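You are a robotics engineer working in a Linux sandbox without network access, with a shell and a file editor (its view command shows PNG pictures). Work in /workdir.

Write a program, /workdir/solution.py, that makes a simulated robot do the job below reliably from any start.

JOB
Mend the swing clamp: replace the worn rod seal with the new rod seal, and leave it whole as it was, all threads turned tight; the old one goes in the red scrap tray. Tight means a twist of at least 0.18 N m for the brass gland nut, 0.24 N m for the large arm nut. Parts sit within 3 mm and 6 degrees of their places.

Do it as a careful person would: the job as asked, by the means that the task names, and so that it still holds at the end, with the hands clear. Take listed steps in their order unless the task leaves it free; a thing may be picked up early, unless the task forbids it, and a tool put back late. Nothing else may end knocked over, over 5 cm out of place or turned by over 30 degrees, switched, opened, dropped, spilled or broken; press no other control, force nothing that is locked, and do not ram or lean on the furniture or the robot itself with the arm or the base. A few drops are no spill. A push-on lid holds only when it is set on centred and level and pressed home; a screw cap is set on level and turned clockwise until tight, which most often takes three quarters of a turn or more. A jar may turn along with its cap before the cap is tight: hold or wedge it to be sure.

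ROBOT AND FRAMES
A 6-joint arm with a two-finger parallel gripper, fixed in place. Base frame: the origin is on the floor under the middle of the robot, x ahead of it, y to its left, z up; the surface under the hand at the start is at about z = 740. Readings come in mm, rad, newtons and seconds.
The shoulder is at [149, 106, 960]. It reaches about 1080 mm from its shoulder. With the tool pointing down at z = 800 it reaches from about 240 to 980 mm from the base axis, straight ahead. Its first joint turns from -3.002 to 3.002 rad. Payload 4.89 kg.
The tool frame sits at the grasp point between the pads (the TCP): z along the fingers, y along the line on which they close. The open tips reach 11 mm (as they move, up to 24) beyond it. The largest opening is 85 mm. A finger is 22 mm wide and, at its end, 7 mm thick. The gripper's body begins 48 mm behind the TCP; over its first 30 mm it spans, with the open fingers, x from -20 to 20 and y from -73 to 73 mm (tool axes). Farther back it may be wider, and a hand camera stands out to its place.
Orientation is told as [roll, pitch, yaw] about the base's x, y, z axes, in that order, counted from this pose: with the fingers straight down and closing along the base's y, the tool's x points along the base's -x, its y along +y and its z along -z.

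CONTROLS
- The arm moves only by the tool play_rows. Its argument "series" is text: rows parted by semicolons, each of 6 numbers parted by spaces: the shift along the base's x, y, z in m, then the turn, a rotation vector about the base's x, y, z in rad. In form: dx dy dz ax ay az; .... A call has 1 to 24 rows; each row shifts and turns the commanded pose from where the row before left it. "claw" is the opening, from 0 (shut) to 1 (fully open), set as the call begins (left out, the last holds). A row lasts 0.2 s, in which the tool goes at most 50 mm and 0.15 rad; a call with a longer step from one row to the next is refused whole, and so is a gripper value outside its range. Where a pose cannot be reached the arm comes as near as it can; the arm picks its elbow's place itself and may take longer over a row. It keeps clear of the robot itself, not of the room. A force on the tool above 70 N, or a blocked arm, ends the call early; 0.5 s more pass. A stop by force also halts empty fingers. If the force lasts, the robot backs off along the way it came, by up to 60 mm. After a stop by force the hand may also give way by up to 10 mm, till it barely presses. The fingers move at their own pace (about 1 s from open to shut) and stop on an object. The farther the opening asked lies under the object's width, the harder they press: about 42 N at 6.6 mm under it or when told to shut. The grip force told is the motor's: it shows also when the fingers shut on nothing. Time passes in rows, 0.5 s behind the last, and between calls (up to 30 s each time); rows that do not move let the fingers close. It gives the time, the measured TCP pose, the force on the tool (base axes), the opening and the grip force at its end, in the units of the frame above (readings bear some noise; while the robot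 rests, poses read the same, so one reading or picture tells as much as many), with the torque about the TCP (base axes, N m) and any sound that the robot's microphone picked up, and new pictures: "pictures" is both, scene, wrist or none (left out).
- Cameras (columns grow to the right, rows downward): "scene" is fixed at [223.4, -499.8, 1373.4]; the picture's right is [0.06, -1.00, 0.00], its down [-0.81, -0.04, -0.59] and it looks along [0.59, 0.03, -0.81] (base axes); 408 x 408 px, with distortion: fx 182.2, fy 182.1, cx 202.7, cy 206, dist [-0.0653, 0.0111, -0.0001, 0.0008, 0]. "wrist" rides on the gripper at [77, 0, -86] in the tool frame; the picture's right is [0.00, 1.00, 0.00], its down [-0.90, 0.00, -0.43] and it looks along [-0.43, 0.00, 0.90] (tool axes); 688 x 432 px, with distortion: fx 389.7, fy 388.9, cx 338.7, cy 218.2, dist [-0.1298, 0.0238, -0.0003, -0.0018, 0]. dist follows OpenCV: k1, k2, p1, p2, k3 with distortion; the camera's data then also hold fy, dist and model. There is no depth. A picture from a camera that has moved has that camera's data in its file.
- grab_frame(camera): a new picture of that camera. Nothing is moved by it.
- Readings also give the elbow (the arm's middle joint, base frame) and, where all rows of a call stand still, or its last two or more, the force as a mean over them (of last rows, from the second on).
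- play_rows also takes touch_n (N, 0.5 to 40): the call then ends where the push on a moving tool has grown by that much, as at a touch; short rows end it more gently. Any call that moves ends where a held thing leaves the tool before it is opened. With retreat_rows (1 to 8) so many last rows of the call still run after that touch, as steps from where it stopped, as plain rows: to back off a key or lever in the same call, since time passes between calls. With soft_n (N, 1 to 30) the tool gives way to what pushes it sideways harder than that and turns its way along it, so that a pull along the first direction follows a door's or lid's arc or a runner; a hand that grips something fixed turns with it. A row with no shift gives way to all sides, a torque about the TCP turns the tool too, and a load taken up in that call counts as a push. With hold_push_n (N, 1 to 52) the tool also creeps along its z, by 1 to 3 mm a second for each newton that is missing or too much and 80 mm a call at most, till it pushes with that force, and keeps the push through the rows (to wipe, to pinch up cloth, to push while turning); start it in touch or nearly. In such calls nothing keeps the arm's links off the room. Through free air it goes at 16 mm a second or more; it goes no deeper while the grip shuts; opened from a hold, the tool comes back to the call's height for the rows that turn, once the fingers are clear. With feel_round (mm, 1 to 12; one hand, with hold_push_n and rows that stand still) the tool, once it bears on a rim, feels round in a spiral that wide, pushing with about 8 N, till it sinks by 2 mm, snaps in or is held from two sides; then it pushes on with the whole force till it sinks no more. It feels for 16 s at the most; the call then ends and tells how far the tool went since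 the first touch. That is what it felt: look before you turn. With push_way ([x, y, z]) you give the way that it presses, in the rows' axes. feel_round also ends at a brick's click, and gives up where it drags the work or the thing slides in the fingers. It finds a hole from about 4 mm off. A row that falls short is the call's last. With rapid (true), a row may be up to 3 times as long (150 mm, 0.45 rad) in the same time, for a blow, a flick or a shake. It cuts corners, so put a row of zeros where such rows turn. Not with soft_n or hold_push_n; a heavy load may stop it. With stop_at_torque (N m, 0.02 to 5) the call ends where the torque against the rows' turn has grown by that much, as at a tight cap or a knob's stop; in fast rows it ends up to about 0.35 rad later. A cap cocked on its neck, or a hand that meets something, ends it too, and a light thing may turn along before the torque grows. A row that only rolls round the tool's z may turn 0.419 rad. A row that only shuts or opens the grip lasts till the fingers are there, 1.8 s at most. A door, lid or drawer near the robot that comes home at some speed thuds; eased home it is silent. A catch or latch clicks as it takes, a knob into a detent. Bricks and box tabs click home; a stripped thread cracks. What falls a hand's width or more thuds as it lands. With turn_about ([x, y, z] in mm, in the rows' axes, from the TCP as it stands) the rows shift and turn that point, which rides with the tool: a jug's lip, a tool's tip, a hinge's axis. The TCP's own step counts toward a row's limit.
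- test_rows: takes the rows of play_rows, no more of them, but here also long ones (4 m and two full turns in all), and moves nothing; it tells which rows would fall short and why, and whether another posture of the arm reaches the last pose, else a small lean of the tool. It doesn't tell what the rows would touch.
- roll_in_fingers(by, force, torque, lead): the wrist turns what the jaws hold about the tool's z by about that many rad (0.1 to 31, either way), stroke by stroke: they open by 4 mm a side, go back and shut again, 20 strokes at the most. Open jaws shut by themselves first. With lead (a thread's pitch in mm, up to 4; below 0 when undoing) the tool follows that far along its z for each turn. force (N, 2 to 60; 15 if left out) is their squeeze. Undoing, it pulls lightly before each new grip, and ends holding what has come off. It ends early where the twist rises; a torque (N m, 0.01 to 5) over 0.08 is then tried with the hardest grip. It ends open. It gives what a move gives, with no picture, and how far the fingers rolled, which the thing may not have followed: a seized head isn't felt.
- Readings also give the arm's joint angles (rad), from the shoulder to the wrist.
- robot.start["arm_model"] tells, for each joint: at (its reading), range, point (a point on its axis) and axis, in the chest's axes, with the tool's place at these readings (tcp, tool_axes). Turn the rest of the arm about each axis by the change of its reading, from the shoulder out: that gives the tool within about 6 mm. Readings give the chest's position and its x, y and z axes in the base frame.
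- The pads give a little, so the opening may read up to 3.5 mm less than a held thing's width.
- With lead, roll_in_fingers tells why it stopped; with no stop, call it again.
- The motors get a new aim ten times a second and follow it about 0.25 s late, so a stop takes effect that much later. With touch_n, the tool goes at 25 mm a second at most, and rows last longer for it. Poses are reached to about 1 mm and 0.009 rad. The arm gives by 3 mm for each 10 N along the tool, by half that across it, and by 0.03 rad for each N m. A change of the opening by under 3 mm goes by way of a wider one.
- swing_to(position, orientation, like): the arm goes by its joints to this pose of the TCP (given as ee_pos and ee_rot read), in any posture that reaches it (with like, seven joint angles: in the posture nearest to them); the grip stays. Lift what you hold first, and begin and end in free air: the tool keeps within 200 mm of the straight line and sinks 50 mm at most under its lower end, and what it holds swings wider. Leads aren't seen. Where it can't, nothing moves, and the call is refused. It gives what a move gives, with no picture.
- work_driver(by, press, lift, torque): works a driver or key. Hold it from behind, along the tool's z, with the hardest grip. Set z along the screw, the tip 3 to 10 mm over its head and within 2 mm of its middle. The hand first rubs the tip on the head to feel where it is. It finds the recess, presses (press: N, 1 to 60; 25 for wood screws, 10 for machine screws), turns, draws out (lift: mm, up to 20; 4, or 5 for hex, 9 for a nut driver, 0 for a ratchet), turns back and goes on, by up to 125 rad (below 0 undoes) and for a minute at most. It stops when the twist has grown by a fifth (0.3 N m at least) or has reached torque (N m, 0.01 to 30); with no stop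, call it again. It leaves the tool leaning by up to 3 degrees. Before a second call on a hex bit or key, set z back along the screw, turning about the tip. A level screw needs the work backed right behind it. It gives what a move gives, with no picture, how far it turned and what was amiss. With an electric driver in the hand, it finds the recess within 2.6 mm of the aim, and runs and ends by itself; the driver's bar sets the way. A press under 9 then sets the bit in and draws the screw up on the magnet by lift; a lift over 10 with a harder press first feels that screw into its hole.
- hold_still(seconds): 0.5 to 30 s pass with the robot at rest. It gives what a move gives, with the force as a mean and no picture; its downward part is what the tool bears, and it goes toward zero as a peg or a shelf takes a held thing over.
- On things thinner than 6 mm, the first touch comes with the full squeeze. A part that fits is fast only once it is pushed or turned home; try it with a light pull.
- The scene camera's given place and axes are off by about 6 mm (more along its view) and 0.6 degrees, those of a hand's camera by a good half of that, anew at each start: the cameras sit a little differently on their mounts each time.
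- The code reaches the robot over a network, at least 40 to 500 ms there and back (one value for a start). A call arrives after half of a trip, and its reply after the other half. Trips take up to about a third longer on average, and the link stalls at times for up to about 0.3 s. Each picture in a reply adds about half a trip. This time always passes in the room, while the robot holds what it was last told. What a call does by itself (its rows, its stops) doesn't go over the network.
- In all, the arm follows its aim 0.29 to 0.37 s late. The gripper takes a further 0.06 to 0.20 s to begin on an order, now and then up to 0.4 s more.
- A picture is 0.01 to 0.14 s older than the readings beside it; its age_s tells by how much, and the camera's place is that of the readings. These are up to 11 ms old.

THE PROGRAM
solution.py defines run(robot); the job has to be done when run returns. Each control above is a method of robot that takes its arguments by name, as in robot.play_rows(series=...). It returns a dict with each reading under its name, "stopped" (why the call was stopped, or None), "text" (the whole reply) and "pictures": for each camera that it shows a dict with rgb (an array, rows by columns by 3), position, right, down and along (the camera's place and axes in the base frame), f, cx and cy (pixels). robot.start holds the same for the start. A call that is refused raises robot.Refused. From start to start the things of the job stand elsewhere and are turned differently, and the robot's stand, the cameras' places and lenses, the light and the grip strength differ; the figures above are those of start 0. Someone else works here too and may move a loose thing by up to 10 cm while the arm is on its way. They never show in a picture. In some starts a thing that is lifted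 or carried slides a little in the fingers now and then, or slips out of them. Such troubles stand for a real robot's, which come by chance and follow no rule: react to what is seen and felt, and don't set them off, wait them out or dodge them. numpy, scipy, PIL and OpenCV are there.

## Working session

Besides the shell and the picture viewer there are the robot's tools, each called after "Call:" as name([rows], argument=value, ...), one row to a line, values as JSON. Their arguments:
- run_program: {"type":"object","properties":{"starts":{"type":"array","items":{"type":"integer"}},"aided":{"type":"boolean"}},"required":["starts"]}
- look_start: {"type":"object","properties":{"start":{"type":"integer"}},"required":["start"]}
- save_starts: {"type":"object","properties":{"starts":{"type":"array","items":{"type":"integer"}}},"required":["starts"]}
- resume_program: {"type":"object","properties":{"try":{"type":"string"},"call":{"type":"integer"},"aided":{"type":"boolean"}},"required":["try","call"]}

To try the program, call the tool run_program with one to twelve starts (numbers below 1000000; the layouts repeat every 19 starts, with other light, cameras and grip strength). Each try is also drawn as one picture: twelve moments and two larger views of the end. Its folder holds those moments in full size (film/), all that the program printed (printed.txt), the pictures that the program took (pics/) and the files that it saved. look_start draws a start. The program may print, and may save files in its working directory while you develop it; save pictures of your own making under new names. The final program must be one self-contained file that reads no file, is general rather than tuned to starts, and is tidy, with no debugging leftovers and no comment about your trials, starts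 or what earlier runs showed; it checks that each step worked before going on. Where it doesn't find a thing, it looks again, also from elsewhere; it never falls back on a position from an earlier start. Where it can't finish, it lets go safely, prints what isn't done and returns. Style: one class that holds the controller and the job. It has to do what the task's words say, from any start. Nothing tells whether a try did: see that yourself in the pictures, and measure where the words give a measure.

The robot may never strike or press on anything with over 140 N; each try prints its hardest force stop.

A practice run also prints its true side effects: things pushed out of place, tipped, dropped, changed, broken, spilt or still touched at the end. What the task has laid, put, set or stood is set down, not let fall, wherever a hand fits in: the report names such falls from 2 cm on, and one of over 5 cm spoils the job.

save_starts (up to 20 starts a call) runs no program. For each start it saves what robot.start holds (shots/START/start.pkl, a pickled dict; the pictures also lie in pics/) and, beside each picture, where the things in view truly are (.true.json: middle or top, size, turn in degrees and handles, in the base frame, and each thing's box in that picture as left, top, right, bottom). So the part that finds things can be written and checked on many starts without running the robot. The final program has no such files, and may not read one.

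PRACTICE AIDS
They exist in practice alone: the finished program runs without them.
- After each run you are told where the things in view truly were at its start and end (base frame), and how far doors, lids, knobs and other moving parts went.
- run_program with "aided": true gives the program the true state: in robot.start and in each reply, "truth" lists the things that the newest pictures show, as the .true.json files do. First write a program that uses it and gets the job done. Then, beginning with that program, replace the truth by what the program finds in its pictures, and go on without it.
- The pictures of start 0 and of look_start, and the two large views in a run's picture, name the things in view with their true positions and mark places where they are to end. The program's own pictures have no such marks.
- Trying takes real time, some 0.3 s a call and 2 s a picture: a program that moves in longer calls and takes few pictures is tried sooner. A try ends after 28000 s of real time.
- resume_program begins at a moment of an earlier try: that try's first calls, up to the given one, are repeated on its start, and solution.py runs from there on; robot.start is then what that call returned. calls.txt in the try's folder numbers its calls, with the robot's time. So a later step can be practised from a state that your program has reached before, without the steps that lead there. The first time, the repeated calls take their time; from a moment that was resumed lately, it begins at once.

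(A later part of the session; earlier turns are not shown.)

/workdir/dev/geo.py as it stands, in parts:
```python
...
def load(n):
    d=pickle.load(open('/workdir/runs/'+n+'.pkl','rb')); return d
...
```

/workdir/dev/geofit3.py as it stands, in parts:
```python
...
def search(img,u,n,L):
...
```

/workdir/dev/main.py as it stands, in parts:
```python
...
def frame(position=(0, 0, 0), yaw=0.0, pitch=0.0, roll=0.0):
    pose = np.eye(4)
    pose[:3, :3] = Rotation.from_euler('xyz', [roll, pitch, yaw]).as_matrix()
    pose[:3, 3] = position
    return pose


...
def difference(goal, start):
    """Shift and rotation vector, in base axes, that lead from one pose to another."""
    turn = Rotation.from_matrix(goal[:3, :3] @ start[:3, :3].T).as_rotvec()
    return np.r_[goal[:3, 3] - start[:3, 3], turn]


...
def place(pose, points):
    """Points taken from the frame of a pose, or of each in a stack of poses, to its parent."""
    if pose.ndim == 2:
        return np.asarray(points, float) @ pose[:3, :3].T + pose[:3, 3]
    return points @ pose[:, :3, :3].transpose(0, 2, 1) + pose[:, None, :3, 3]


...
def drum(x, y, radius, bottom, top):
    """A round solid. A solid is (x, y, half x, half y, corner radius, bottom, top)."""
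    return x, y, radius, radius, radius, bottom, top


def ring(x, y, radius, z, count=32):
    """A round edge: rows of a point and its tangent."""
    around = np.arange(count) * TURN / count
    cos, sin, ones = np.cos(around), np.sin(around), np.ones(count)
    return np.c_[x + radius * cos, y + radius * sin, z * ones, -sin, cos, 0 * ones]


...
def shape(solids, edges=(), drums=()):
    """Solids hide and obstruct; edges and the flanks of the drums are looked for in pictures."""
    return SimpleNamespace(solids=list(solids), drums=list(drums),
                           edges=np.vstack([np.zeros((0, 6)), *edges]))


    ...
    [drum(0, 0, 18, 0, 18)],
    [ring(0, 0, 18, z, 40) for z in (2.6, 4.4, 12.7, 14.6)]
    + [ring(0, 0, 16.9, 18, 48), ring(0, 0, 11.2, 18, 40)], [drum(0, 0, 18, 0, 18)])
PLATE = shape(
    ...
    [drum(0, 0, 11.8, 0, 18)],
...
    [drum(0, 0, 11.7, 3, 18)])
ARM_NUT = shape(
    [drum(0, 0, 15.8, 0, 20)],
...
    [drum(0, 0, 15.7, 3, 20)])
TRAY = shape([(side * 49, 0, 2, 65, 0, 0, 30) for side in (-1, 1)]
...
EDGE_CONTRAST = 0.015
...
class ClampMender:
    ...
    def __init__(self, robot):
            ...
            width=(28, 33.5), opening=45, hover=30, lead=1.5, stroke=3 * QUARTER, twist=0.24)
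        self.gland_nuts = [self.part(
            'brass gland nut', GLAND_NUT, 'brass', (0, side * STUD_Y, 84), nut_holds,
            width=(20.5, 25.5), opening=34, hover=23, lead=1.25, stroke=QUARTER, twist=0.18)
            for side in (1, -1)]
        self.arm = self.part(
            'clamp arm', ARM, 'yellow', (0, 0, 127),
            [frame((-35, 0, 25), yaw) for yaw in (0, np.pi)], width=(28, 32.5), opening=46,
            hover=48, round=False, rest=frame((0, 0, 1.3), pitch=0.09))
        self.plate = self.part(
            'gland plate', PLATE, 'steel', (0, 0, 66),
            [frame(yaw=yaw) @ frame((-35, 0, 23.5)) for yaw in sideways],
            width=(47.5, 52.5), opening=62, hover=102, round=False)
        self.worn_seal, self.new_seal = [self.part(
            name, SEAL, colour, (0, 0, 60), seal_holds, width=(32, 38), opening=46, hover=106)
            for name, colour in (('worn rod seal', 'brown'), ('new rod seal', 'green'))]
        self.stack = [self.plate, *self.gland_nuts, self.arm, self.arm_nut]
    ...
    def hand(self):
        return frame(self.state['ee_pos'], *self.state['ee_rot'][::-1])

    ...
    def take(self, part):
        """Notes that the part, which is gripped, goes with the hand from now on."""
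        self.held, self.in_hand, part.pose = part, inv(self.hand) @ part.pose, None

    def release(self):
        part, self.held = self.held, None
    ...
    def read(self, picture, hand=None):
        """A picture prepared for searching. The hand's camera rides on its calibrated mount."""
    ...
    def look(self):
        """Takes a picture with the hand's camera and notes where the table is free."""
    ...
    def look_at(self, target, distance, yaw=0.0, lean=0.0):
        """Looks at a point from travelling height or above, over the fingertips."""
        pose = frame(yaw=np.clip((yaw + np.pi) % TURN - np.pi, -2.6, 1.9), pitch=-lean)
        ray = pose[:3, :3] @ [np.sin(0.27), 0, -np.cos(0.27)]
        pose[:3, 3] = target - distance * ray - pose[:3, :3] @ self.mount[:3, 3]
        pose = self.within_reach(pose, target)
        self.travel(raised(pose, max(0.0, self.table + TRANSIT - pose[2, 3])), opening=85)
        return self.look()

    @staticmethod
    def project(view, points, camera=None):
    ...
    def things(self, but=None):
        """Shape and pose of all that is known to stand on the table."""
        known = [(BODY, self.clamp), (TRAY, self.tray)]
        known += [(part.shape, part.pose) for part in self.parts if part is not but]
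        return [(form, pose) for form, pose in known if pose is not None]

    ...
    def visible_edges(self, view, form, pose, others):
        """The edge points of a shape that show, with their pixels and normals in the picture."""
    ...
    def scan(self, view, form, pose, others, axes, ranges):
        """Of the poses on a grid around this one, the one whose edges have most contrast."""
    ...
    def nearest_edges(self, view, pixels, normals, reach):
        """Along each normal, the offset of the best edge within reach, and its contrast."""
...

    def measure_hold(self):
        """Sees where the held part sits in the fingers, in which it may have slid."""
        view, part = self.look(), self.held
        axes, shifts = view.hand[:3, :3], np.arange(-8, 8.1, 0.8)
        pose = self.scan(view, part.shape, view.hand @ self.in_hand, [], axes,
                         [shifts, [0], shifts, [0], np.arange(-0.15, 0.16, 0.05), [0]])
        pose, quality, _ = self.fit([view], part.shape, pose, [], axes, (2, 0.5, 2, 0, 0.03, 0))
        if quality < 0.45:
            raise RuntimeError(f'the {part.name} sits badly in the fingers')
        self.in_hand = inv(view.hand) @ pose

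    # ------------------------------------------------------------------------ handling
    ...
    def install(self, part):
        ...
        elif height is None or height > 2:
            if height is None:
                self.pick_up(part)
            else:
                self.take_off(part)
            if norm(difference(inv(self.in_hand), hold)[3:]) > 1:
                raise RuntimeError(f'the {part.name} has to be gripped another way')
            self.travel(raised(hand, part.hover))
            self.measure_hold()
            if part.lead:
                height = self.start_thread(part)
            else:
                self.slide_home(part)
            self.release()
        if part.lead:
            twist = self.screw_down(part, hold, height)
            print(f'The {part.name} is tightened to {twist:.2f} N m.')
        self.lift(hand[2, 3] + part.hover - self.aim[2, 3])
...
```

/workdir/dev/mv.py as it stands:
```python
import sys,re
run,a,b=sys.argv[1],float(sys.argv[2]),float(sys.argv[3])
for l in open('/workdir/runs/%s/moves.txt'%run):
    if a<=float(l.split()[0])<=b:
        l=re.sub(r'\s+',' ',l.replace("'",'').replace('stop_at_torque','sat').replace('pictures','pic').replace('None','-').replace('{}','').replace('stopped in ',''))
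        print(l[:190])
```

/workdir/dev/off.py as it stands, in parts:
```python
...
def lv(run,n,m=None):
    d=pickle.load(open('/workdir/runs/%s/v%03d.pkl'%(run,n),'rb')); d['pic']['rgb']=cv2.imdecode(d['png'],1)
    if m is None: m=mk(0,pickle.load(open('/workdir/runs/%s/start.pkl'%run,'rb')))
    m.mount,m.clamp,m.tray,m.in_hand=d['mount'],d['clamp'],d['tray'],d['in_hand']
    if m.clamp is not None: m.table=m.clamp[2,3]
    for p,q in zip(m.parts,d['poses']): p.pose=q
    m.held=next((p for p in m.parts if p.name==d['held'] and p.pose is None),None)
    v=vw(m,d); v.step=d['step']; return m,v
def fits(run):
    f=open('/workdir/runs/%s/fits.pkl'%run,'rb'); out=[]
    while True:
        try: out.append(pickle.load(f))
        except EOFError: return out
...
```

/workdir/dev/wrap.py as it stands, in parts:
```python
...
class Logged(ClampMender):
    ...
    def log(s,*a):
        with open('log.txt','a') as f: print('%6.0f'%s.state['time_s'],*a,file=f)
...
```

```bash
cd /workdir; python3 dev/mv.py 021_start5 1045 1075 | cut -c1-170;  cat > dev/tt.py <<'EOF'
import sys,re,numpy as np
# compact tightening traces
for run in sys.argv[1:]:
    ends=[(float(l.split()[0]),l.split('PRINT')[1].strip()) for l in open('/workdir/runs/%s/log.txt'%run) if 'tightened' in l or 'took only' in l]
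    L=open('/workdir/runs/%s/moves.txt'%run).read().split('\n')[:-1]
    for t,txt in ends:
        seg=[l for l in L if t-110<float(l.split()[0])<=t]
        k=max([i for i,l in enumerate(seg) if 'stop_at_torque' in l] or [0])
        print(run,txt); out=[]; last=None
        for l in seg[k:]:
            yaw=float(re.search(r'aim \[.*?\] \[(.*?)\]',l).group(1).split()[-1]); M=eval(re.search(r' M (\[.*?\])',l).group(1))[2]; w=float(re.search(r' w (\S+)',l).group(1))
            F=eval(re.search(r' F (\[.*?\])',l).group(1))
            if (yaw,w)==last: out[-1]+=' %d'%round(M*100)
            else: out.append('%.2f w%.1f F%d: %d'%(yaw,w,np.hypot(*F[:2]),round(M*100)))
            last=(yaw,w)
        print('   ',' | '.join(out))
EOF
python3 dev/tt.py 021_start0 021_start2 021_start1
```

```text
 1045 13 - {sat: 0.12} aim [ 890.05 -274.26 851. ] [ 0. 0. -2.36] err [-1.35 -1.04 -1.2 -6.36 3.54 1.52] F [-7.6, 1.0, 0.3] M [-0.14, 0.09, 0.03] w 23.6 
 1048 8 34 aim [ 890.05 -274.26 851. ] [ 0. 0. -0.79] err [ 0.55 -0.64 -0.6 -1.42 -5.66 1.72] F [0.2, 0.7, -0.8] M [0.0, 0.0, 0.02] w 34.6 
 1050 1 0 aim [ 890.05 -274.26 851. ] [ 0. 0. -0.79] err [ 0.65 -0.64 -0.4 -0.01 -7.07 -1.27] F [0.32, 0.43, 0.28] M [0.04, -0.01, 0.0] w 23.7 
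 1053 13 - {sat: 0.12} aim [ 890.05 -274.26 850.68] [ 0. 0. -2.36] err [-0.95 -0.44 -0.28 -5.65 2.83 0.52] F [-6.0, 0.7, 0.4] M [0.0, -0.07, 0.02] w 23.7 
 1056 8 34 aim [ 890.05 -274.26 850.68] [ 0. 0. -0.79] err [ 1.35 -0.94 0.22 -2.12 -7.78 2.73] F [0.6, 0.2, 0.6] M [-0.03, 0.0, -0.03] w 34.3 
 1058 1 0 aim [ 890.05 -274.26 850.68] [ 0. 0. -0.79] err [ 1.15 -0.94 -0.08 -0.7 -6.36 4.72] F [0.13, -0.05, -0.1] M [-0.01, 0.0, 0.02] w 23.5 
 1061 13 - {sat: 0.12} aim [ 889.1 -275. 850.4] [ 0. -0.01 -2.35] err [0. 0. 0. 0. 0. 0.] F [-0.6, -0.2, -0.5] M [-0.05, -0.05, -0.08] w 23.5 row 13: the torque grew by t
 1064 11 34 aim [ 889.9 -275.46 850.4 ] [-0. -0.01 -1.56] err [-0.4 -0.14 -0.1 0.03 -2. 5.62] F [-0.4, 0.5, -0.5] M [0.02, -0.03, -0.01] w 34.4 
 1066 1 0 aim [ 889.9 -275.46 850.4 ] [-0. -0.01 -1.56] err [ 0. -0.24 0. 0.03 -2. 5.62] F [0.83, 0.18, 0.02] M [0.0, 0.01, -0.03] w 23.7 
 1067 2 - aim [ 889.85 -275.45 850.4 ] [ 0. -0.01 -1.6 ] err [-0.05 -0.25 0. -0.05 -2. 5.62] F [0.5, 0.5, 0.9] M [0.03, 0.01, 0.11] w 23.7 
 1069 2 - aim [ 889.8 -275.44 850.4 ] [ 0. -0.01 -1.64] err [-0. -0.26 0. -0.13 -2. 6.62] F [1.0, 0.3, -0.7] M [-0.05, -0.14, 0.13] w 23.7 
 1070 2 - aim [ 889.76 -275.43 850.4 ] [ 0. -0.01 -1.68] err [-0.06 -0.27 0. -0.21 -1.99 6.62] F [0.8, -0.3, 1.1] M [0.08, 0.18, 0.17] w 23.7 
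 1071 2 - aim [ 889.71 -275.42 850.4 ] [-0. -0.01 -1.72] err [-0.11 -0.28 0. -0. 0. 6.6 ] F [1.0, -1.4, -0.1] M [-0.11, -0.21, 0.18] w 23.7 
 1072 2 - aim [ 889.66 -275.4 850.4 ] [ 0. -0.01 -1.76] err [-0.06 -0.3 0. -0. 0. 8.6 ] F [-0.1, -0.7, -0.8] M [0.09, 0.18, 0.23] w 23.7 
 1074 1 - aim [ 889.66 -275.4 850.4 ] [ 0. -0.01 -1.76] err [-0.06 -0.3 -0.1 -0. 0. 4.6 ] F [-0.47, -0.06, 0.55] M [0.01, 0.05, 0.14] w 23.7 
 1075 1 - aim [ 889.66 -275.4 850.4 ] [ 0. -0.01 -1.76] err [-0.06 -0.3 -0.1 0.37 1.96 4.59] F [-0.51, -0.05, 0.35] M [-0.05, -0.18, 0.09] w 23.7 
021_start0 The brass gland nut is tightened to 0.29 N m.
    -1.14 w23.4 F0: -11 | -1.18 w23.4 F1: 19 12 | -1.22 w23.4 F1: 25 13 10 | -1.26 w23.4 F1: 25 20 17 16 10 | -1.30 w23.4 F0: 37 15 15 18 10 | -1.34 w23.4 F1: 18 | -1.38 w23.9 F0: 27 12 10 | -1.42 w23.9 F0: 28 11 6 | -1.46 w23.9 F1: 26 4 | -1.50 w23.9 F1: 22 15 0 | -1.54 w23.9 F0: 19 | -1.54 w23.6 F0: 8 | -1.58 w23.6 F1: 13 | -1.62 w23.6 F0: 13 | -1.66 w23.6 F0: 3 | -1.70 w23.3 F4: -3 | -1.74 w22.9 F1: -10 | -1.78 w22.9 F5: -7 | -1.82 w22.4 F0: 4 | -1.86 w21.9 F4: 19 9 | -1.90 w22.6 F1: 34 18 19 17 19 | -1.94 w22.6 F3: 42 26 24 16 17 | -1.98 w22.6 F3: 47 31 26 20 23 | -1.98 w34.0 F0: 1
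021_start0 The brass gland nut is tightened to 0.27 N m.
    -1.20 w22.0 F1: -11 | -1.24 w22.0 F1: 18 | -1.28 w22.0 F0: 16 | -1.32 w22.0 F1: 22 11 | -1.36 w22.6 F1: 29 16 9 | -1.40 w22.6 F0: 32 21 8 8 | -1.44 w22.6 F1: 32 16 15 15 13 | -1.48 w22.6 F0: 38 18 19 15 19 | -1.52 w22.6 F0: 40 25 17 18 22 | -1.56 w22.6 F0: 41 27 22 22 21 | -1.56 w34.4 F0: 2
021_start0 The large arm nut is tightened to 0.41 N m.
    -1.15 w29.8 F2: -5 | -1.20 w29.8 F0: 10 | -1.23 w29.8 F1: 15 | -1.27 w29.8 F1: 20 | -1.31 w29.8 F1: 21 | -1.35 w29.8 F0: 28 13 | -1.39 w29.8 F1: 38 11 14 | -1.43 w29.8 F1: 44 29 23 16 9 | -1.47 w29.8 F2: 45 33 20 24 17 | -1.51 w29.8 F1: 52 37 24 22 18 | -1.55 w29.8 F3: 70 41 37 34 24 | -1.55 w44.9 F0: -2
021_start2 The brass gland nut is tightened to 0.29 N m.
    -1.23 w22.0 F1: -15 | -1.27 w22.0 F1: 14 | -1.31 w22.0 F0: 17 | -1.35 w22.0 F2: 17 | -1.39 w22.0 F1: 20 | -1.39 w22.3 F0: 10 | -1.43 w22.3 F2: 28 18 12 14 8 | -1.47 w22.3 F3: 32 15 14 15 15 | -1.51 w22.3 F4: 35 24 16 14 13 | -1.55 w22.3 F1: 40 25 22 17 22 | -1.59 w22.3 F4: 45 26 26 25 21 | -1.59 w34.4 F0: 2
021_start2 The brass gland nut is tightened to 0.27 N m.
    -1.14 w21.9 F2: -13 | -1.18 w21.9 F1: 14 | -1.22 w21.9 F1: 22 8 | -1.26 w21.9 F0: 19 7 | -1.30 w21.9 F0: 25 13 5 | -1.34 w21.9 F2: 27 11 10 | -1.38 w22.5 F1: 34 18 13 13 11 | -1.42 w22.5 F2: 39 20 15 12 14 | -1.46 w22.5 F3: 44 24 20 22 19 | -1.50 w22.5 F5: 42 28 22 20 24 | -1.50 w34.0 F0: -2
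021_start2 The large arm nut is tightened to 0.35 N m.
    -1.24 w29.8 F1: -17 | -1.28 w29.8 F2: 6 | -1.32 w29.8 F1: 23 | -1.36 w29.8 F2: 19 | -1.40 w29.8 F2: 33 21 11 | -1.44 w29.8 F3: 41 25 20 18 13 | -1.48 w29.8 F4: 44 25 14 13 | -1.52 w29.8 F5: 59 34 27 35 20 | -1.52 w44.8 F0: 2
021_start1 The brass gland nut is tightened to 0.29 N m.
    -1.28 w21.9 F0: -15 | -1.32 w21.9 F0: 9 | -1.36 w21.9 F1: 13 | -1.40 w21.9 F1: 20 8 | -1.44 w21.9 F1: 27 15 5 | -1.48 w21.9 F0: 34 12 12 10 | -1.52 w22.8 F1: 32 21 14 12 11 | -1.56 w22.8 F3: 37 20 13 13 12 | -1.61 w22.8 F3: 35 22 17 17 21 | -1.64 w22.8 F4: 43 32 24 25 22 | -1.64 w33.9 F0: 3
021_start1 The brass gland nut is tightened to 0.27 N m.
    -0.90 w24.0 F1: -14 | -0.94 w24.0 F1: 19 3 | -0.98 w24.0 F0: 19 13 | -1.02 w24.0 F0: 20 7 | -1.06 w24.0 F0: 17 | -1.10 w23.8 F0: 15 | -1.14 w23.8 F0: 10 | -1.18 w23.8 F0: 9 | -1.22 w23.4 F0: 6 | -1.26 w23.4 F0: -1 | -1.30 w22.8 F4: -8 | -1.34 w22.4 F2: 1 | -1.38 w22.4 F2: 15 | -1.42 w21.9 F3: 23 8 | -1.46 w21.9 F2: 25 14 12 | -1.50 w22.4 F3: 34 22 10 12 8 | -1.54 w22.4 F1: 20 18 11 | -1.58 w22.4 F1: 25 16 18 16 19 | -1.62 w22.4 F3: 39 25 22 24 24 | -1.62 w33.7 F0: -1
```

```bash
cd /workdir/dev; cat > tune.py <<'EOF'
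from off import *
import main
from scipy.optimize import least_squares
RUNS=['021_start0','021_start1','021_start2','021_start5']
name=sys.argv[1]
P0={'GLAND_NUT':[(11,18),(11.5,4.5),(4.8,18)],'ARM_NUT':[(14.8,20),(15.5,4.5),(5.7,20)],'SEAL':[(18,2.6),(18,4.4),(18,12.7),(18,14.6),(16.9,18),(11.2,18)]}[name]
form=getattr(main,name)
for who0 in ('measure_hold','height_on_seat','match_lying'):
  rows=[]
  for run in RUNS:
    for n,who,nm,pose,q in fits(run):
        if nm!=name or who!=who0 or q<.6: continue
        m,v=lv(run,n)
        if norm(v.camera[:3,3]-pose[:3,3])>230: continue
        oth=[] if who=='measure_hold' else [(f,p) for f,p in m.things() if not(f is form and norm(p[:3,3]-pose[:3,3])<20)]
        if who=='measure_hold':
            ref=v.hand@m.in_hand; ray=pose[:3,3]+[0,0,14]-v.camera[:3,3]; ray/=norm(ray); d=(ref-pose)[:3,3]@ray
            pose=frame(pose[:3,3]+d*ray); pose[:3,:3]=ref[:3,:3]
        eye=place(inv(pose),v.camera[:3,3]); a0=np.arctan2(eye[1],eye[0]); row=[]
        for r,z in P0:
            f=shape(form.solids,[ring(0,0,r,z,120)]); pts,px,nr=m.visible_edges(v,f,pose,oth)
            o,w=m.nearest_edges(v,px,nr,2.5)
            out=m.project(v,place(pose,pts*[1+1/r,1+1/r,1]))-px; g=(out*nr).sum(1); mm=o/g
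            c=np.cos(np.arctan2(pts[:,1],pts[:,0])-a0)
            for k in (c>.6,abs(c)<.45,c<-.6):
                k=k&(w>EDGE_CONTRAST); row.append(np.median(mm[k]) if k.sum()>3 else np.nan)
        rows.append(row)
  rows=np.array(rows); print(who0,len(rows))
  import warnings; warnings.simplefilter('ignore')
  for i,p in enumerate(P0): print('  ',p,'near/side/far',np.nanmedian(rows[:,3*i:3*i+3],0),'sd',np.nanstd(rows[:,3*i:3*i+3],0))
EOF
for n in GLAND_NUT ARM_NUT SEAL; do echo $n; python3 tune.py $n; done
```

```text
GLAND_NUT
measure_hold 7
   (11, 18) near/side/far [-0.02 -0.02 -0.55] sd [0.08 0.08 0.14]
   (11.5, 4.5) near/side/far [-0.45 -0.13   nan] sd [0.05 0.1   nan]
   (4.8, 18) near/side/far [ 0.08 -0.08 -0.31] sd [0.08 0.1  0.11]
height_on_seat 15
   (11, 18) near/side/far [-0.12 -0.07 -0.17] sd [0.08 0.3  0.13]
   (11.5, 4.5) near/side/far [-0.39  0.18   nan] sd [0.07 0.09  nan]
   (4.8, 18) near/side/far [-0.02 -0.15 -0.29] sd [0.1  0.11 0.39]
match_lying 9
   (11, 18) near/side/far [ 0.03  0.43 -0.1 ] sd [0.14 0.14 0.08]
   (11.5, 4.5) near/side/far [-0.21  0.23   nan] sd [0.04 0.08  nan]
   (4.8, 18) near/side/far [ 0.05 -0.17 -1.13] sd [0.05 0.07 0.07]
ARM_NUT
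measure_hold 3
   (14.8, 20) near/side/far [ 0.26   nan -0.38] sd [0.15  nan 0.15]
   (15.5, 4.5) near/side/far [-0.36   nan   nan] sd [0.15  nan  nan]
   (5.7, 20) near/side/far [ 0.09 -0.01 -0.29] sd [0.16 0.07 0.16]
height_on_seat 7
   (14.8, 20) near/side/far [-0.02  0.2   0.07] sd [0.08 0.03 0.06]
   (15.5, 4.5) near/side/far [-0.25  0.23   nan] sd [0.07 0.06  nan]
   (5.7, 20) near/side/far [ 0.05 -0.02 -0.16] sd [0.06 0.12 0.2 ]
match_lying 3
   (14.8, 20) near/side/far [0.25 0.63 0.01] sd [0.07 0.05 0.11]
   (15.5, 4.5) near/side/far [-0.26  0.39   nan] sd [0.04 0.06  nan]
   (5.7, 20) near/side/far [ 0.02 -0.3  -0.99] sd [0.07 0.07 0.05]
SEAL
measure_hold 4
   (18, 2.6) near/side/far [-0.37  0.05   nan] sd [0.1  0.04  nan]
   (18, 4.4) near/side/far [-0.61  0.22   nan] sd [0.06 0.07  nan]
   (18, 12.7) near/side/far [-0.01   nan   nan] sd [0.08  nan  nan]
   (18, 14.6) near/side/far [-0.11   nan   nan] sd [0.05  nan  nan]
   (16.9, 18) near/side/far [ 0.41  0.07 -0.06] sd [0.06 0.13 0.12]
   (11.2, 18) near/side/far [-0.11 -0.12 -0.34] sd [0.19 0.03 0.06]Traceback (most recent call last):
  File "/workdir/dev/tune.py", line 22, in <module>
    o,w=m.nearest_edges(v,px,nr,2.5)
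        ~~~~~~~~~~~~~~~^^^^^^^^^^^^^
  File "/workdir/dev/main.py", line 541, in nearest_edges
    profile = np.mean([self.sample(view.shade, line + shift * aside, cv2.INTER_CUBIC)
                       ~~~~~~~~~~~^^^^^^^^^^^^^^^^^^^^^^^^^^^^^^^^^^^^^^^^^^^^^^^^^^^
  File "/workdir/dev/main.py", line 461, in sample
    return cv2.remap(image, grid, None, method).reshape(pixels.shape[:-1] + image.shape[2:])
           ~~~~~~~~~^^^^^^^^^^^^^^^^^^^^^^^^^^^
cv2.error: OpenCV(4.12.0) /io/opencv/modules/imgproc/src/imgwarp.cpp:1703: error: (-215:Assertion failed) !_map1.empty() in function 'remap'
```

```bash
cd /workdir/dev; python3 - <<'EOF'
s=open('main.py').read()
def rep(a,b,n=1):
    global s
    assert s.count(a)==n,(a,s.count(a)); s=s.replace(a,b)
rep("[ring(0, 0, 11, 18), ring(0, 0, 11.5, 4.5), ring(0, 0, 4.8, 18, 24)],\n    [drum(0, 0, 11.7, 3, 18)])","[ring(0, 0, 10.8, 18), ring(0, 0, 11.5, 5.2), ring(0, 0, 4.7, 18, 24)],\n    [drum(0, 0, 11.65, 4, 18)])")
rep("[ring(0, 0, 14.8, 20), ring(0, 0, 15.5, 4.5), ring(0, 0, 5.7, 20, 24)],\n    [drum(0, 0, 15.7, 3, 20)])","[ring(0, 0, 14.75, 20), ring(0, 0, 15.5, 5.2), ring(0, 0, 5.62, 20, 24)],\n    [drum(0, 0, 15.7, 4, 20)])")
rep("for z in (2.6, 4.4, 12.7, 14.6)]\n    + [ring(0, 0, 16.9, 18, 48), ring(0, 0, 11.2, 18, 40)]","for z in (3.2, 5.1, 12.8, 14.7)]\n    + [ring(0, 0, 17, 18, 48), ring(0, 0, 11.05, 18, 40)]")
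rep("rest=frame((0, 0, 1.3), pitch=0.09))","rest=frame((0, 0, 1.3), pitch=0.104))")
rep("""    def measure_hold(self):
        \"\"\"Sees where the held part sits in the fingers, in which it may have slid.\"\"\"
        view, part = self.look(), self.held
        axes, shifts = view.hand[:3, :3], np.arange(-8, 8.1, 0.8)
        pose = self.scan(view, part.shape, view.hand @ self.in_hand, [], axes,
                         [shifts, [0], shifts, [0], np.arange(-0.15, 0.16, 0.05), [0]])
        pose, quality, _ = self.fit([view], part.shape, pose, [], axes, (2, 0.5, 2, 0, 0.03, 0))
        if quality < 0.45:
            raise RuntimeError(f'the {part.name} sits badly in the fingers')
        self.in_hand = inv(view.hand) @ pose
""","""    def measure_hold(self, view):
        \"\"\"Sees where the held part, which may have slid, sits in the fingers; tells if it did.\"\"\"
        form, axes, before = self.held.shape, view.hand[:3, :3], view.hand @ self.in_hand
        guesses = [before]
        for span, tilt in ((3, 0.03), (9, 0.15)):
            shifts = np.linspace(-span, span, 19)
            guesses.append(self.scan(view, form, before, [], axes, [
                shifts, (-0.6, 0, 0.6), shifts, [0], np.linspace(-tilt, tilt, 7), [0]]))
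        fits = [self.fit([view], form, guess, [], axes, (1, 0.5, 1, 0, 0.02, 0), (4, 3, 2.5, 2, 2))
                for guess in guesses]
        pose, quality, _ = max(fits, key=lambda fit: fit[1] - norm((fit[0] - before)[:3, 3]) / 50)
        if quality > 0.6:
            self.in_hand = inv(view.hand) @ pose
        return quality > 0.6
""")
rep("""        self.held, self.in_hand, part.pose = part, inv(self.hand) @ part.pose, None
""","""        self.held, self.in_hand, part.pose = part, inv(self.hand) @ part.pose, None
        self.in_hand[1, 3] = 0.0
""")
rep("""            self.measure_hold()
""","""            if not self.measure_hold(self.look()):
                raise RuntimeError(f'the {part.name} sits badly in the fingers')
""")
rep("""            self.look()
            seen, pose""","""            self.measure_hold(self.look())
            seen, pose""")
open('main.py','w').write(s)
EOF
cat > rehold.py <<'EOF'
from off import *
import main,glob
for run in sys.argv[1:]:
  for f in sorted(glob.glob('/workdir/runs/%s/v*.pkl'%run)):
    n=int(f[-7:-4]); d=pickle.load(open(f,'rb'))
    if not d['held']: continue
    m,v=lv(run,n); m.in_hand=m.in_hand.copy(); m.in_hand[1,3]=0; a=m.in_hand; qs=[]; of=m.fit
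    def fit(*x,**k):
        r=of(*x,**k); qs.append(r[1]); return r
    m.fit=fit; t0=time.time()
    ok=m.measure_hold(v); p=v.hand@m.in_hand; e=''
    if v.truth:
        c=place(p,{'worn rod seal':(0,0,9),'new rod seal':(0,0,9),'gland plate':(0,0,9),'clamp arm':(-35,0,4.5),'brass gland nut':(0,0,9),'large arm nut':(0,0,10)}[m.held.name])
        t=min([t for t in v.truth if 'centre' in t],key=lambda t:norm(c-t['centre'])); e=(c-t['centre'])@v.hand[:3,:3]
    print(run,n,m.held.name[:9],ok,np.array(qs),difference(m.in_hand,a)[[0,1,2,4]]*[1,1,1,57.3],'truth err(hand axes)',e,'%.1fs'%(time.time()-t0))
EOF
python3 rehold.py 021_start0 021_start1 021_start2 021_start5 | sort -k3,3 -s
```

```text
021_start0 18 brass gla True [0.8  0.79 0.78] [-0.54 -0.06 -1.18 -0.32] truth err(hand axes) [-0.13  0.14  0.92] 0.1s
021_start0 20 brass gla True [0.86 0.84 0.85] [-0.16  0.07 -0.87  0.11] truth err(hand axes) [-0.36 -0.2   1.13] 0.1s
021_start0 36 brass gla True [0.88 0.86 0.83] [0.12 0.07 0.24 0.01] truth err(hand axes) [-0.23  0.02  0.16] 0.1s
021_start0 40 brass gla True [0.95 0.91 0.95] [ 0.26  0.08 -0.06 -0.3 ] truth err(hand axes) [ 0.24  0.14 -0.32] 0.1s
021_start1 17 brass gla True [0.72 0.81 0.81] [ 1.07 -0.04 -1.94  0.06] truth err(hand axes) [ 0.42  0.1  -1.04] 0.1s
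021_start1 19 brass gla True [0.74 0.87 0.87] [ 3.15  0.02 -2.86 -0.38] truth err(hand axes) [ 0.93 -0.02 -1.15] 0.1s
021_start1 35 brass gla True [0.81 0.89 0.87] [ 1.29 -0.01 -1.05 -0.37] truth err(hand axes) [ 1.8  -0.15 -0.96] 0.1s
021_start1 39 brass gla True [0.9  0.94 0.9 ] [ 1.04  0.   -1.12 -0.35] truth err(hand axes) [ 1.06 -0.11 -1.24] 0.1s
021_start1 40 brass gla True [0.86 0.88 0.82] [ 0.32 -0.02 -0.38  0.27] truth err(hand axes) [ 0.16 -0.31 -0.9 ] 0.1s
021_start1 41 brass gla True [0.79 0.8  0.75] [ 0.25  0.06 -0.03 -0.26] truth err(hand axes) [ 0.35  0.29 -0.54] 0.1s
021_start1 44 brass gla True [0.88 0.91 0.88] [ 1.04 -0.06 -1.01 -0.58] truth err(hand axes) [ 1.44 -0.29 -1.32] 0.1s
021_start2 17 brass gla True [0.22 0.81 0.78] [-0.9  -0.24 -2.64  0.14] truth err(hand axes) [ 0.76  0.05 -1.54] 0.1s
021_start2 19 brass gla True [0.7  0.88 0.88] [ 2.18 -0.2  -3.08 -0.27] truth err(hand axes) [ 0.28 -0.23 -0.79] 0.1s
021_start2 35 brass gla True [0.81 0.86 0.86] [ 1.31 -0.17 -1.48 -0.94] truth err(hand axes) [ 1.24 -0.48 -2.01] 0.1s
021_start2 39 brass gla True [0.89 0.88 0.86] [ 0.2  -0.25 -0.44 -0.15] truth err(hand axes) [ 0.38 -0.55 -0.7 ] 0.1s
021_start5 17 brass gla True [0.89 0.94 0.96] [ 0.91 -0.07 -3.63 -0.19] truth err(hand axes) [ 0.92  0.35 -2.03] 0.1s
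021_start5 18 brass gla True [0.76 0.86 0.9 ] [ 0.97 -0.04 -3.71 -0.13] truth err(hand axes) [ 1.18 -0.12 -1.91] 0.1s
021_start5 20 brass gla True [0.83 0.92 0.91] [ 0.5  -0.06 -2.2  -0.45] truth err(hand axes) [ 0.94  0.45 -1.29] 0.1s
021_start5 40 brass gla True [0.95 0.94 0.83] [-0.02 -0.01 -0.06 -0.23] truth err(hand axes) [-0.15 -0.1  -0.67] 0.1s
021_start5 44 brass gla True [0.86 0.84 0.79] [ 0.23  0.04 -0.33 -0.33] truth err(hand axes) [ 0.16  0.45 -0.44] 0.1s
021_start0 16 clamp arm True [0.89 0.89 0.89] [-0.07  0.15 -0.25  0.12] truth err(hand axes) [-0.55  0.46  1.32] 0.1s
021_start0 44 clamp arm True [0.96 0.97 0.89] [-0.11 -0.   -0.46  1.17] truth err(hand axes) [-0.66 -0.23  0.74] 0.1s
021_start1 15 clamp arm True [0.8 0.8 0.8] [ 0.29  0.02  0.05 -0.38] truth err(hand axes) [-0.29  0.17 -0.17] 0.1s
021_start1 48 clamp arm True [0.79 0.79 0.82] [-0.13  0.04 -0.82  1.88] truth err(hand axes) [-0.62  0.    0.87] 0.1s
021_start1 49 clamp arm True [0.   0.21 0.78] [-8.29  0.08 -5.09 -9.58] truth err(hand axes) [-1.1   0.08  0.82] 0.1s
021_start1 50 clamp arm True [0.32 0.31 0.78] [-8.57  0.07 -5.   -9.25] truth err(hand axes) [-1.18  0.28  0.61] 0.1s
021_start1 51 clamp arm True [0.23 0.25 0.74] [-8.41  0.08 -5.06 -9.43] truth err(hand axes) [-0.5   0.29  1.  ] 0.1s
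021_start1 52 clamp arm True [0.33 0.37 0.78] [-8.58  0.07 -5.02 -9.19] truth err(hand axes) [-0.95  0.03  1.21] 0.1s
021_start1 53 clamp arm True [0.34 0.36 0.74] [-8.36  0.09 -5.09 -9.47] truth err(hand axes) [-0.13 -0.44  1.03] 0.1s
021_start1 54 clamp arm True [0.33 0.3  0.74] [-8.49  0.08 -5.09 -9.26] truth err(hand axes) [-0.67  0.1   0.27] 0.1s
021_start1 55 clamp arm True [0.27 0.33 0.77] [-8.53  0.08 -5.06 -9.22] truth err(hand axes) [-0.29 -0.44  0.8 ] 0.1s
021_start1 56 clamp arm True [0.   0.21 0.79] [-8.35  0.08 -5.21 -9.37] truth err(hand axes) [-0.1   0.22  0.97] 0.1s
021_start1 57 clamp arm True [0.21 0.27 0.75] [-8.43  0.07 -5.17 -9.26] truth err(hand axes) [-0.91  0.4   0.31] 0.1s
021_start1 58 clamp arm True [0.3  0.35 0.77] [-8.56  0.09 -5.08 -9.13] truth err(hand axes) [-0.64  0.53  0.36] 0.1s
021_start1 59 clamp arm True [0.32 0.24 0.75] [-8.31  0.1  -5.15 -9.44] truth err(hand axes) [-0.87 -0.44  0.62] 0.1s
021_start1 60 clamp arm True [0.   0.32 0.74] [-8.39  0.08 -5.2  -9.29] truth err(hand axes) [-0.01  0.45  0.81] 0.1s
021_start1 61 clamp arm True [0.29 0.32 0.77] [-8.52  0.07 -5.13 -9.12] truth err(hand axes) [-0.75  0.28  0.53] 0.1s
021_start1 62 clamp arm True [0.   0.21 0.75] [-8.33  0.09 -5.17 -9.37] truth err(hand axes) [-0.88 -0.09  0.25] 0.1s
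021_start1 63 clamp arm True [0.28 0.33 0.78] [-8.35  0.09 -5.17 -9.33] truth err(hand axes) [-0.95  0.03  0.87] 0.1s
021_start2 15 clamp arm True [0.8 0.8 0.8] [-0.04 -0.13 -0.06  0.13] truth err(hand axes) [-0.5   0.32  0.97] 0.1s
021_start2 43 clamp arm True [0.81 0.82 0.73] [-0.37 -0.16 -0.26  1.17] truth err(hand axes) [-0.71 -0.12  1.3 ] 0.1s
021_start2 44 clamp arm True [0.87 0.82 0.85] [ 0.01 -0.08 -0.49  0.73] truth err(hand axes) [-0.61 -0.42  0.57] 0.1s
021_start2 47 clamp arm True [0.7 0.7 0.7] [ 0.09 -0.26 -0.33  0.22] truth err(hand axes) [-0.03  0.24 -0.48] 0.1s
021_start5 15 clamp arm True [0.86 0.86 0.86] [ 0.41  0.03  0.18 -0.2 ] truth err(hand axes) [-0.59  0.04 -0.22] 0.1s
021_start5 48 clamp arm True [0.86 0.88 0.88] [-0.33 -0.14 -0.18  1.23] truth err(hand axes) [-0.98 -0.42 -0.1 ] 0.1s
021_start0 22 gland pla True [0.98 0.98 0.98] [-0.45  0.19 -0.05  0.43] truth err(hand axes) [-0.71 -0.18  1.1 ] 0.1s
021_start0 32 gland pla True [0.92 0.93 0.92] [-0.17  0.21  0.03  0.2 ] truth err(hand axes) [-0.36  0.06  0.43] 0.1s
021_start1 21 gland pla True [0.86 0.85 0.86] [-0.39 -0.08 -0.44  0.56] truth err(hand axes) [-0.46 -0.21  0.5 ] 0.1s
021_start1 31 gland pla True [0.89 0.89 0.89] [-0.23  0.09 -0.27  0.06] truth err(hand axes) [ 0.49 -0.13  0.1 ] 0.1s
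021_start2 21 gland pla True [0.9  0.9  0.91] [-0.54 -0.17 -0.48  0.57] truth err(hand axes) [-0.76 -0.26  0.68] 0.1s
021_start2 31 gland pla True [0.86 0.86 0.83] [ 0.06 -0.49 -0.19  0.19] truth err(hand axes) [ 0.42 -0.42  0.55] 0.1s
021_start5 22 gland pla True [0.94 0.94 0.94] [-0.57 -0.01  0.02  0.52] truth err(hand axes) [-1.49 -0.12 -0.15] 0.1s
021_start5 32 gland pla True [0.93 0.87 0.87] [0.57 0.11 0.04 0.05] truth err(hand axes) [-0.54  0.4   0.09] 0.1s
021_start5 33 gland pla True [0.96 0.96 0.96] [0.32 0.13 0.19 0.19] truth err(hand axes) [-0.05  0.15 -0.64] 0.1s
021_start5 36 gland pla True [0.85 0.88 0.85] [-0.22 -0.1   0.03 -0.08] truth err(hand axes) [-0.46 -0.19 -0.05] 0.1s
021_start0 12 large arm True [0.62 0.67 0.66] [ 1.21  0.16 -1.35  0.25] truth err(hand axes) [ 0.27 -0.09 -0.05] 0.1s
021_start0 13 large arm True [0.67 0.69 0.67] [ 0.65  0.2  -0.65  0.47] truth err(hand axes) [-0.06 -0.26  0.05] 0.1s
021_start0 14 large arm True [0.62 0.71 0.64] [ 2.17  0.13 -2.52 -0.14] truth err(hand axes) [ 1.36  0.57 -1.21] 0.1s
021_start0 48 large arm True [0.88 0.93 0.9 ] [ 0.75  0.11  0.65 -0.55] truth err(hand axes) [ 0.22 -0.25  0.1 ] 0.1s
021_start1 12 large arm True [0.74 0.74 0.83] [ 1.09  0.1  -1.34  0.3 ] truth err(hand axes) [ 1.47  0.04 -1.74] 0.1s
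021_start1 13 large arm True [0.69 0.69 0.72] [ 1.16  0.18 -1.36  0.21] truth err(hand axes) [ 1.15  0.55 -1.46] 0.1s
021_start2 12 large arm True [0.57 0.72 0.69] [ 1.56  0.09 -2.97  0.14] truth err(hand axes) [ 1.57 -0.38 -1.77] 0.1s
021_start2 13 large arm True [0.67 0.76 0.74] [ 1.3   0.03 -2.46 -0.29] truth err(hand axes) [ 1.25  0.27 -1.96] 0.1s
021_start2 51 large arm True [0.78 0.79 0.79] [ 0.36 -0.2  -0.35  0.4 ] truth err(hand axes) [ 0.57 -0.78 -0.8 ] 0.1s
021_start5 12 large arm True [0.74 0.69 0.72] [ 0.44 -0.15 -0.03  0.21] truth err(hand axes) [ 0.84 -0.04 -0.73] 0.1s
021_start5 13 large arm True [0.72 0.69 0.67] [ 0.51 -0.15 -0.21  0.32] truth err(hand axes) [ 0.34  0.05 -1.71] 0.1s
021_start5 52 large arm True [0.83 0.86 0.81] [ 0.63 -0.09 -1.09 -0.89] truth err(hand axes) [ 0.71 -0.09 -1.89] 0.1s
021_start0 28 new rod s True [0.97 0.97 0.97] [-0.34  0.09  0.71  0.18] truth err(hand axes) [-0.6   0.27  0.73] 0.2s
021_start1 27 new rod s True [0.97 0.97 0.97] [-0.19 -0.05  0.48  0.16] truth err(hand axes) [-0.1   0.16 -0.12] 0.2s
021_start2 27 new rod s True [0.95 0.93 0.95] [-0.49 -0.22  0.42  0.17] truth err(hand axes) [0.09 0.06 0.6 ] 0.2s
021_start5 28 new rod s True [0.96 0.96 0.96] [-0.23 -0.07  0.5   0.05] truth err(hand axes) [-0.57 -0.02 -0.12] 0.2s
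021_start0 24 worn rod  True [0.91 0.91 0.91] [-0.32  0.03 -0.2   0.03] truth err(hand axes) [0.06 0.45 0.41] 0.3s
021_start1 23 worn rod  True [0.85 0.85 0.69] [-0.55  0.01 -0.26  0.3 ] truth err(hand axes) [-0.1   0.41  0.13] 0.3s
021_start2 23 worn rod  True [0.86 0.86 0.86] [-0.88 -0.25  0.05  0.25] truth err(hand axes) [0.53 0.13 0.08] 0.2s
021_start5 24 worn rod  True [0.91 0.91 0.91] [-0.22 -0.11 -0.66  0.07] truth err(hand axes) [ 0.2  -0.15 -0.05] 0.3s
```

```bash
cd /workdir; python3 dev/mv.py 020_start0 765 808; grep -n -i "left the tool\|slid" -r runs/*/printed.txt runs/*/calls.txt | head; tail -5 runs/021_start0/calls.txt; python3 dev/mv.py 021_start0 600 715 | cut -c1-160
```

```text
 766 1 - {pic: wrist} aim [ 789.7 -213.19 938.87] [-0. -0.52 -1.57] err [ 0. -0.11 -0.07 -5.39 -1.76 6.96] F [-0.1, -0.08, 0.27] M [0.01, -0.01, 0.02] w 45.9 
 773 27 - {touch_n: 4.0} aim [ 789.7 -213.19 833.68] [-0. -0.52 -1.57] err [-0.1 -0.11 -0.28 -5.39 -1.76 6.96] F [0.1, -0.7, 1.2] M [-0.02, 0.0, 0.0] w 45.9 
 775 1 0 aim [ 789.7 -213.19 833.68] [-0. -0.52 -1.57] err [ 0. -0.51 0.32 -0.39 -3.47 3.96] F [0.04, 0.04, 0.07] M [0.02, -0.02, 0.03] w 35.7 
 780 22 - {touch_n: 15} aim [ 789.7 -213.19 938.87] [-0. -0.52 -1.57] err [ 0. 0.19 0.43 1.61 -1.73 2.96] F [-0.3, 0.3, -0.1] M [0.0, 0.0, 0.02] w 35.7 
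 788 29 - aim [810.72 16.81 961.27] [0. 0. 1.57] err [ 0.48 -1.11 -0.47 -2. 2. 0.2 ] F [0.16, -0.14, -0.03] M [-0.03, 0.01, -0.01] w 35.7 
 790 3 - aim [810.72 16.81 961.27] [0. 0. 1.57] err [ 0.38 -0.21 -0.57 -2. 2. 0.2 ] F [0.14, -0.05, -0.01] M [0.01, -0.02, 0.01] w 35.7 
 791 1 - {pic: wrist} aim [810.72 16.81 961.27] [0. 0. 1.57] err [ 0.38 -0.21 -0.57 -2. 2. 0.2 ] F [-0.38, 0.04, -0.42] M [0.03, -0.03, -0.01] w 35.7 
 797 20 - aim [ 615.3 -388.06 941.27] [ 0. -0.52 -0. ] err [-0.5 -0.14 -0.57 -6.04 -6.01 0.48] F [-0.46, -0.31, 0.03] M [-0.03, 0.03, -0.02] w 35.7 
 798 3 - aim [ 615.3 -388.06 941.27] [ 0. -0.52 -0. ] err [-0.2 -0.24 0.43 4.34 1.99 -1.5 ] F [0.22, -0.32, -0.26] M [0.0, -0.02, 0.01] w 35.7 
 800 1 - {pic: wrist} aim [ 615.3 -388.06 941.27] [ 0. -0.52 -0. ] err [-0.3 -0.24 0.33 4.34 1.99 -1.5 ] F [0.23, 0.26, -0.08] M [-0.01, 0.01, 0.03] w 35.7 
 802 1 - aim [ 591.3 -364.06 941.27] [ 0. -0.52 -0. ] err [ 0.5 0.06 0.23 4.34 1.99 -1.5 ] F [-0.1, 0.5, 0.5] M [0.01, 0.05, -0.01] w 35.7 
 804 8 - aim [ 591.4 -363.5 808.7] [ 0.01 -0.52 -0. ] err [0. 0. 0. 0. 0. 0.] F [0.21, 0.05, -0.43] M [-0.01, -0.02, 0.0] w 0.0 row 8: the held thing left the tool; the commande 
 806 1 12.0 aim [ 591.4 -363.5 808.7] [ 0.01 -0.52 -0. ] err [0. 0.1 0. 0. 0. 0. ] F [-0.12, 0.02, 0.07] M [-0.02, 0.01, 0.0] w 11.7 
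runs/007_start0/printed.txt:11:lift t384 p 792.2 -173.9 889.8 r 0.007 -0.009 -0.817 F 0.4 -0.7 -0.5 M -0.01 -0.01 -0.01 w 0.0 g31 stopped in row 6: the held thing left the tool; th 
749 1538.3 s play_rows
750 1539.5 s play_rows
751 1540.1 s test_rows
752 1543.6 s play_rows
753 1545.2 s play_rows
 600 1 - {pic: wrist} aim [ 610.1 -414.43 942.22] [-0. 0. -1.57] err [-0.2 -0.47 -0.62 1. -0. -3.17] F [0.31, 0.23, -2.34] M [0.09, -0.01, 0.0] w 50.2 
 604 8 - aim [ 610.1 -414.43 798.6 ] [-0. 0. -1.57] err [-0.4 -0.57 0.3 1. -0. -3.17] F [0.27, -0.28, -2.94] M [0.07, 0.0, -0.01] w 50.2 
 607 16 - {touch_n: 3.0} aim [ 610.1 -414.43 764.4 ] [-0. 0. -1.57] err [ 0.3 -0.97 0. 1. -0. -3.17] F [0.8, 0.5, -2.4] M [0.08, 0.03, -0.01] w 50.2 row 14: the
 609 1 62 aim [ 610.1 -414.43 764.4 ] [-0. 0. -1.57] err [ 0.3 -0.97 0.1 1. -0. -3.17] F [-0.12, -0.15, -0.61] M [0.03, -0.01, -0.04] w 61.8 
 611 6 - {touch_n: 15} aim [ 610.1 -414.43 794.4 ] [-0. 0. -1.57] err [ 0.2 -0.37 0.2 1. -0. -3.17] F [0.6, 0.0, 0.4] M [0.01, -0.01, 0.01] w 61.8 
 614 4 46 aim [ 610.1 -414.43 942.22] [-0. 0. -1.57] err [ 0.9 -0.67 0.28 0.99 -2. -3.17] F [0.4, -0.1, -0.7] M [0.02, -0.03, 0.0] w 45.4 
 617 13 46 aim [ 789.8 -213.24 939.82] [ 0. -0.52 -1.57] err [ 1. -0.26 0.08 0.6 -1.73 -5.19] F [0.19, 0.07, -0.08] M [0.01, -0.02, -0.03] w 45.4 
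 618 1 - {pic: wrist} aim [ 789.8 -213.24 939.82] [ 0. -0.52 -1.57] err [ 0.9 -0.46 0.18 0.6 -1.73 -5.19] F [-0.26, 0.05, 0.43] M [0.02, 0.0, 0.04] w 45.4 
 626 27 - {touch_n: 4.0} aim [ 789.8 -213.24 834.5 ] [ 0. -0.52 -1.57] err [ 0. -0.26 0.3 0.6 -1.73 -5.19] F [0.0, -0.1, -0.1] M [-0.01, 0.01, 0.02] w 45.4 
 627 1 0 aim [ 789.8 -213.24 834.5 ] [ 0. -0.52 -1.57] err [ 0. -0.16 0.2 0.59 -3.47 -4.19] F [0.12, 0.27, 0.38] M [0.02, -0.02, -0.04] w 36.0 
 633 22 - {touch_n: 15} aim [ 789.8 -213.24 939.82] [ 0. -0.52 -1.57] err [-0.6 -0.56 0.28 0.6 -1.73 -5.19] F [-0.7, -0.3, -0.1] M [0.0, -0.01, 0.02] w 36.0 
 641 29 - aim [810.8 22.76 962.22] [0. 0. 1.57] err [-0.2 -1.36 -0.92 -0.01 -4. -6.8 ] F [-0.1, -0.17, -0.09] M [-0.01, 0.03, 0.02] w 36.0 
 642 3 - aim [810.8 22.76 962.22] [0. 0. 1.57] err [-0.1 -0.56 -0.02 -0.01 5. 2.2 ] F [-0.11, 0.11, -0.39] M [0.02, 0.02, -0.04] w 36.0 
 644 1 - {pic: wrist} aim [810.8 22.76 962.22] [0. 0. 1.57] err [-0.1 -0.56 0.08 -0.01 5. 2.2 ] F [0.0, -0.32, -0.31] M [-0.03, 0.0, 0.01] w 36.0 
 646 4 - aim [810.72 16.37 942.22] [ 0. -0.52 1.57] err [ 0.48 -0.17 0.98 -3. -0.01 5.2 ] F [-0.6, -0.6, -0.1] M [0.01, -0.01, 0.0] w 36.0 
 648 8 - aim [810.72 16.37 813.02] [ 0. -0.52 1.57] err [ 0.98 -0.27 0.68 1. 0.87 7.7 ] F [0.21, -0.04, -0.21] M [-0.02, -0.02, 0.01] w 36.0 
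 652 16 - {touch_n: 3.0} aim [810.72 16.37 779. ] [ 0. -0.52 1.57] err [ 0.38 -0.87 0. 1. 0.87 5.7 ] F [0.3, -0.8, 0.6] M [-0.03, -0.01, 0.01] w 36.0 row 14: th
 654 1 46 aim [810.72 16.37 779. ] [ 0. -0.52 1.57] err [ 0.38 -0.87 0. 1. 0.87 5.7 ] F [-0.04, -0.15, -0.13] M [0.03, 0.01, 0.01] w 46.8 
 656 6 - {touch_n: 15} aim [810.72 16.37 809. ] [ 0. -0.52 1.57] err [ 0.28 0.23 -0.7 -0. 0.87 7.7 ] F [-0.7, 0.3, 0.6] M [0.02, -0.03, -0.02] w 46.8 
 658 4 85 aim [810.72 16.37 942.22] [ 0. -0.52 1.57] err [ 0.08 0.13 -0.22 -1. -0.87 4.7 ] F [0.1, -0.4, -0.1] M [0.0, 0.01, 0.02] w 84.9 
 662 17 85 aim [806.78 21.04 942.22] [0. 0. 0.] err [-0.38 -0.64 -0.22 3. -2. 2. ] F [-0.04, 0.3, -0.26] M [-0.03, -0.02, 0.06] w 84.9 
 664 1 - {pic: wrist} aim [806.78 21.04 942.22] [0. 0. 0.] err [-0.38 -0.64 -0.22 3. -2. 2. ] F [0.13, -0.36, -0.04] M [0.01, 0.0, 0.0] w 84.9 
 670 18 85 aim [ 804.72 -371.03 942.22] [0. 0. 0.] err [ 0.18 -0.47 -0.72 3. -2. 2. ] F [0.12, -0.28, 0.19] M [0.0, -0.01, 0.04] w 84.9 
 671 1 - {pic: wrist} aim [ 804.72 -371.03 942.22] [0. 0. 0.] err [ 0.18 -0.37 -0.72 3. -2. 2. ] F [0.34, -0.11, -0.05] M [0.04, -0.01, 0.02] w 84.9 
 674 8 52 aim [ 800.16 -376.17 942.22] [-0. -0.52 0.52] err [ 0.84 -0.13 -0.12 -1.8 -0.35 0.4 ] F [-0.9, 0.1, 0.3] M [0.03, 0.01, 0.02] w 52.4 
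 676 7 52 aim [ 800.16 -376.17 818.83] [ 0. -0.52 0.52] err [-0.26 -0.03 -0.83 0.2 -0.35 -0.6 ] F [0.24, -0.24, -0.28] M [-0.02, 0.0, -0.02] w 52.4 
 678 1 - {pic: wrist} aim [ 800.16 -376.17 818.83] [ 0. -0.52 0.52] err [-0.26 0.07 -0.73 0.2 -0.35 -0.6 ] F [-0.05, 0.12, -0.15] M [-0.03, 0.02, 0.03] w 52.4 
 679 3 - aim [ 799.97 -376.11 798.8 ] [ 0. -0.52 0.52] err [-0.97 -0.29 -0.6 0.2 -0.35 -0.6 ] F [0.17, -0.08, 0.02] M [-0.01, 0.03, 0.0] w 52.4 
 682 7 - {touch_n: 4.0} aim [ 799.97 -376.11 773.8 ] [ 0. -0.52 0.52] err [-0.07 0.11 -0.7 0.2 -0.35 -0.6 ] F [0.8, 0.6, 0.2] M [-0.01, -0.01, 0.02] w 52.4 
 684 1 0 aim [ 799.97 -376.11 773.8 ] [ 0. -0.52 0.52] err [-0.17 0.11 -0.4 -1.3 -1.21 0.4 ] F [-0.06, 0.03, 0.52] M [0.01, -0.04, -0.01] w 35.0 
 685 3 - {touch_n: 15} aim [ 799.97 -376.11 788.8 ] [ 0. -0.52 0.52] err [ 0.63 0.41 -1.3 0.2 -0.35 -0.6 ] F [-1.5, 0.4, -0.1] M [0.03, -0.01, -0.04] w 35.0 
 687 4 - aim [ 799.97 -376.11 942.22] [ 0. -0.52 0.52] err [-0.97 -0.39 -0.42 -0.8 1.38 0.4 ] F [0.3, -0.3, -0.1] M [0.02, -0.05, -0.01] w 35.0 
 691 17 - aim [ 789.8 -213.24 939.82] [ 0. -0.52 -1.57] err [-1.1 0.74 -0.82 1.61 -3.46 5.81] F [-0.39, 0.27, -0.34] M [0.01, 0.06, -0.02] w 35.0 
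 693 3 - aim [ 789.8 -213.24 939.82] [ 0. -0.52 -1.57] err [ 0.3 -0.56 -0.82 1.6 -2.6 -2.69] F [-0.08, 0.22, -0.44] M [-0.03, 0.02, 0.0] w 35.0 
 694 1 - {pic: wrist} aim [ 789.8 -213.24 939.82] [ 0. -0.52 -1.57] err [ 0.4 -0.46 -0.72 1.6 -2.6 -2.69] F [-0.1, 0.07, -0.61] M [0.01, 0.02, -0.04] w 35.0 
 696 3 - aim [ 789.76 -212.35 935.61] [-0. -0.52 -1.57] err [ 0.44 -0.35 -0.51 -0.17 4.34 -3.08] F [-0.25, -0.02, -0.01] M [0.01, 0.0, -0.01] w 35.0 
 699 27 - {touch_n: 4.0} aim [ 789.76 -212.35 897. ] [-0. -0.52 -1.57] err [ 0.44 -0.75 0. -0.17 4.34 -3.08] F [0.6, -1.3, 0.1] M [0.0, 0.02, -0.01] w 35.0 row 
 712 3 - {hold_push_n: 5, feel_round: 3, push_way: [0, 0, -1]} aim [ 790.2 -212.9 840.3] [-0.01 -0.52 -1.57] err [0. 0. 0. 0. 0. 0.] F [-1.54, -1.94, 0.75] M [-
 714 3 - {touch_n: 4.0} aim [ 790.2 -212.9 838.2] [-0.01 -0.52 -1.57] err [ 0.1 -0.2 0. 2. 0. -0. ] F [0.0, -0.8, -0.3] M [-0.01, 0.01, 0.01] w 35.0 row 2: the 
```

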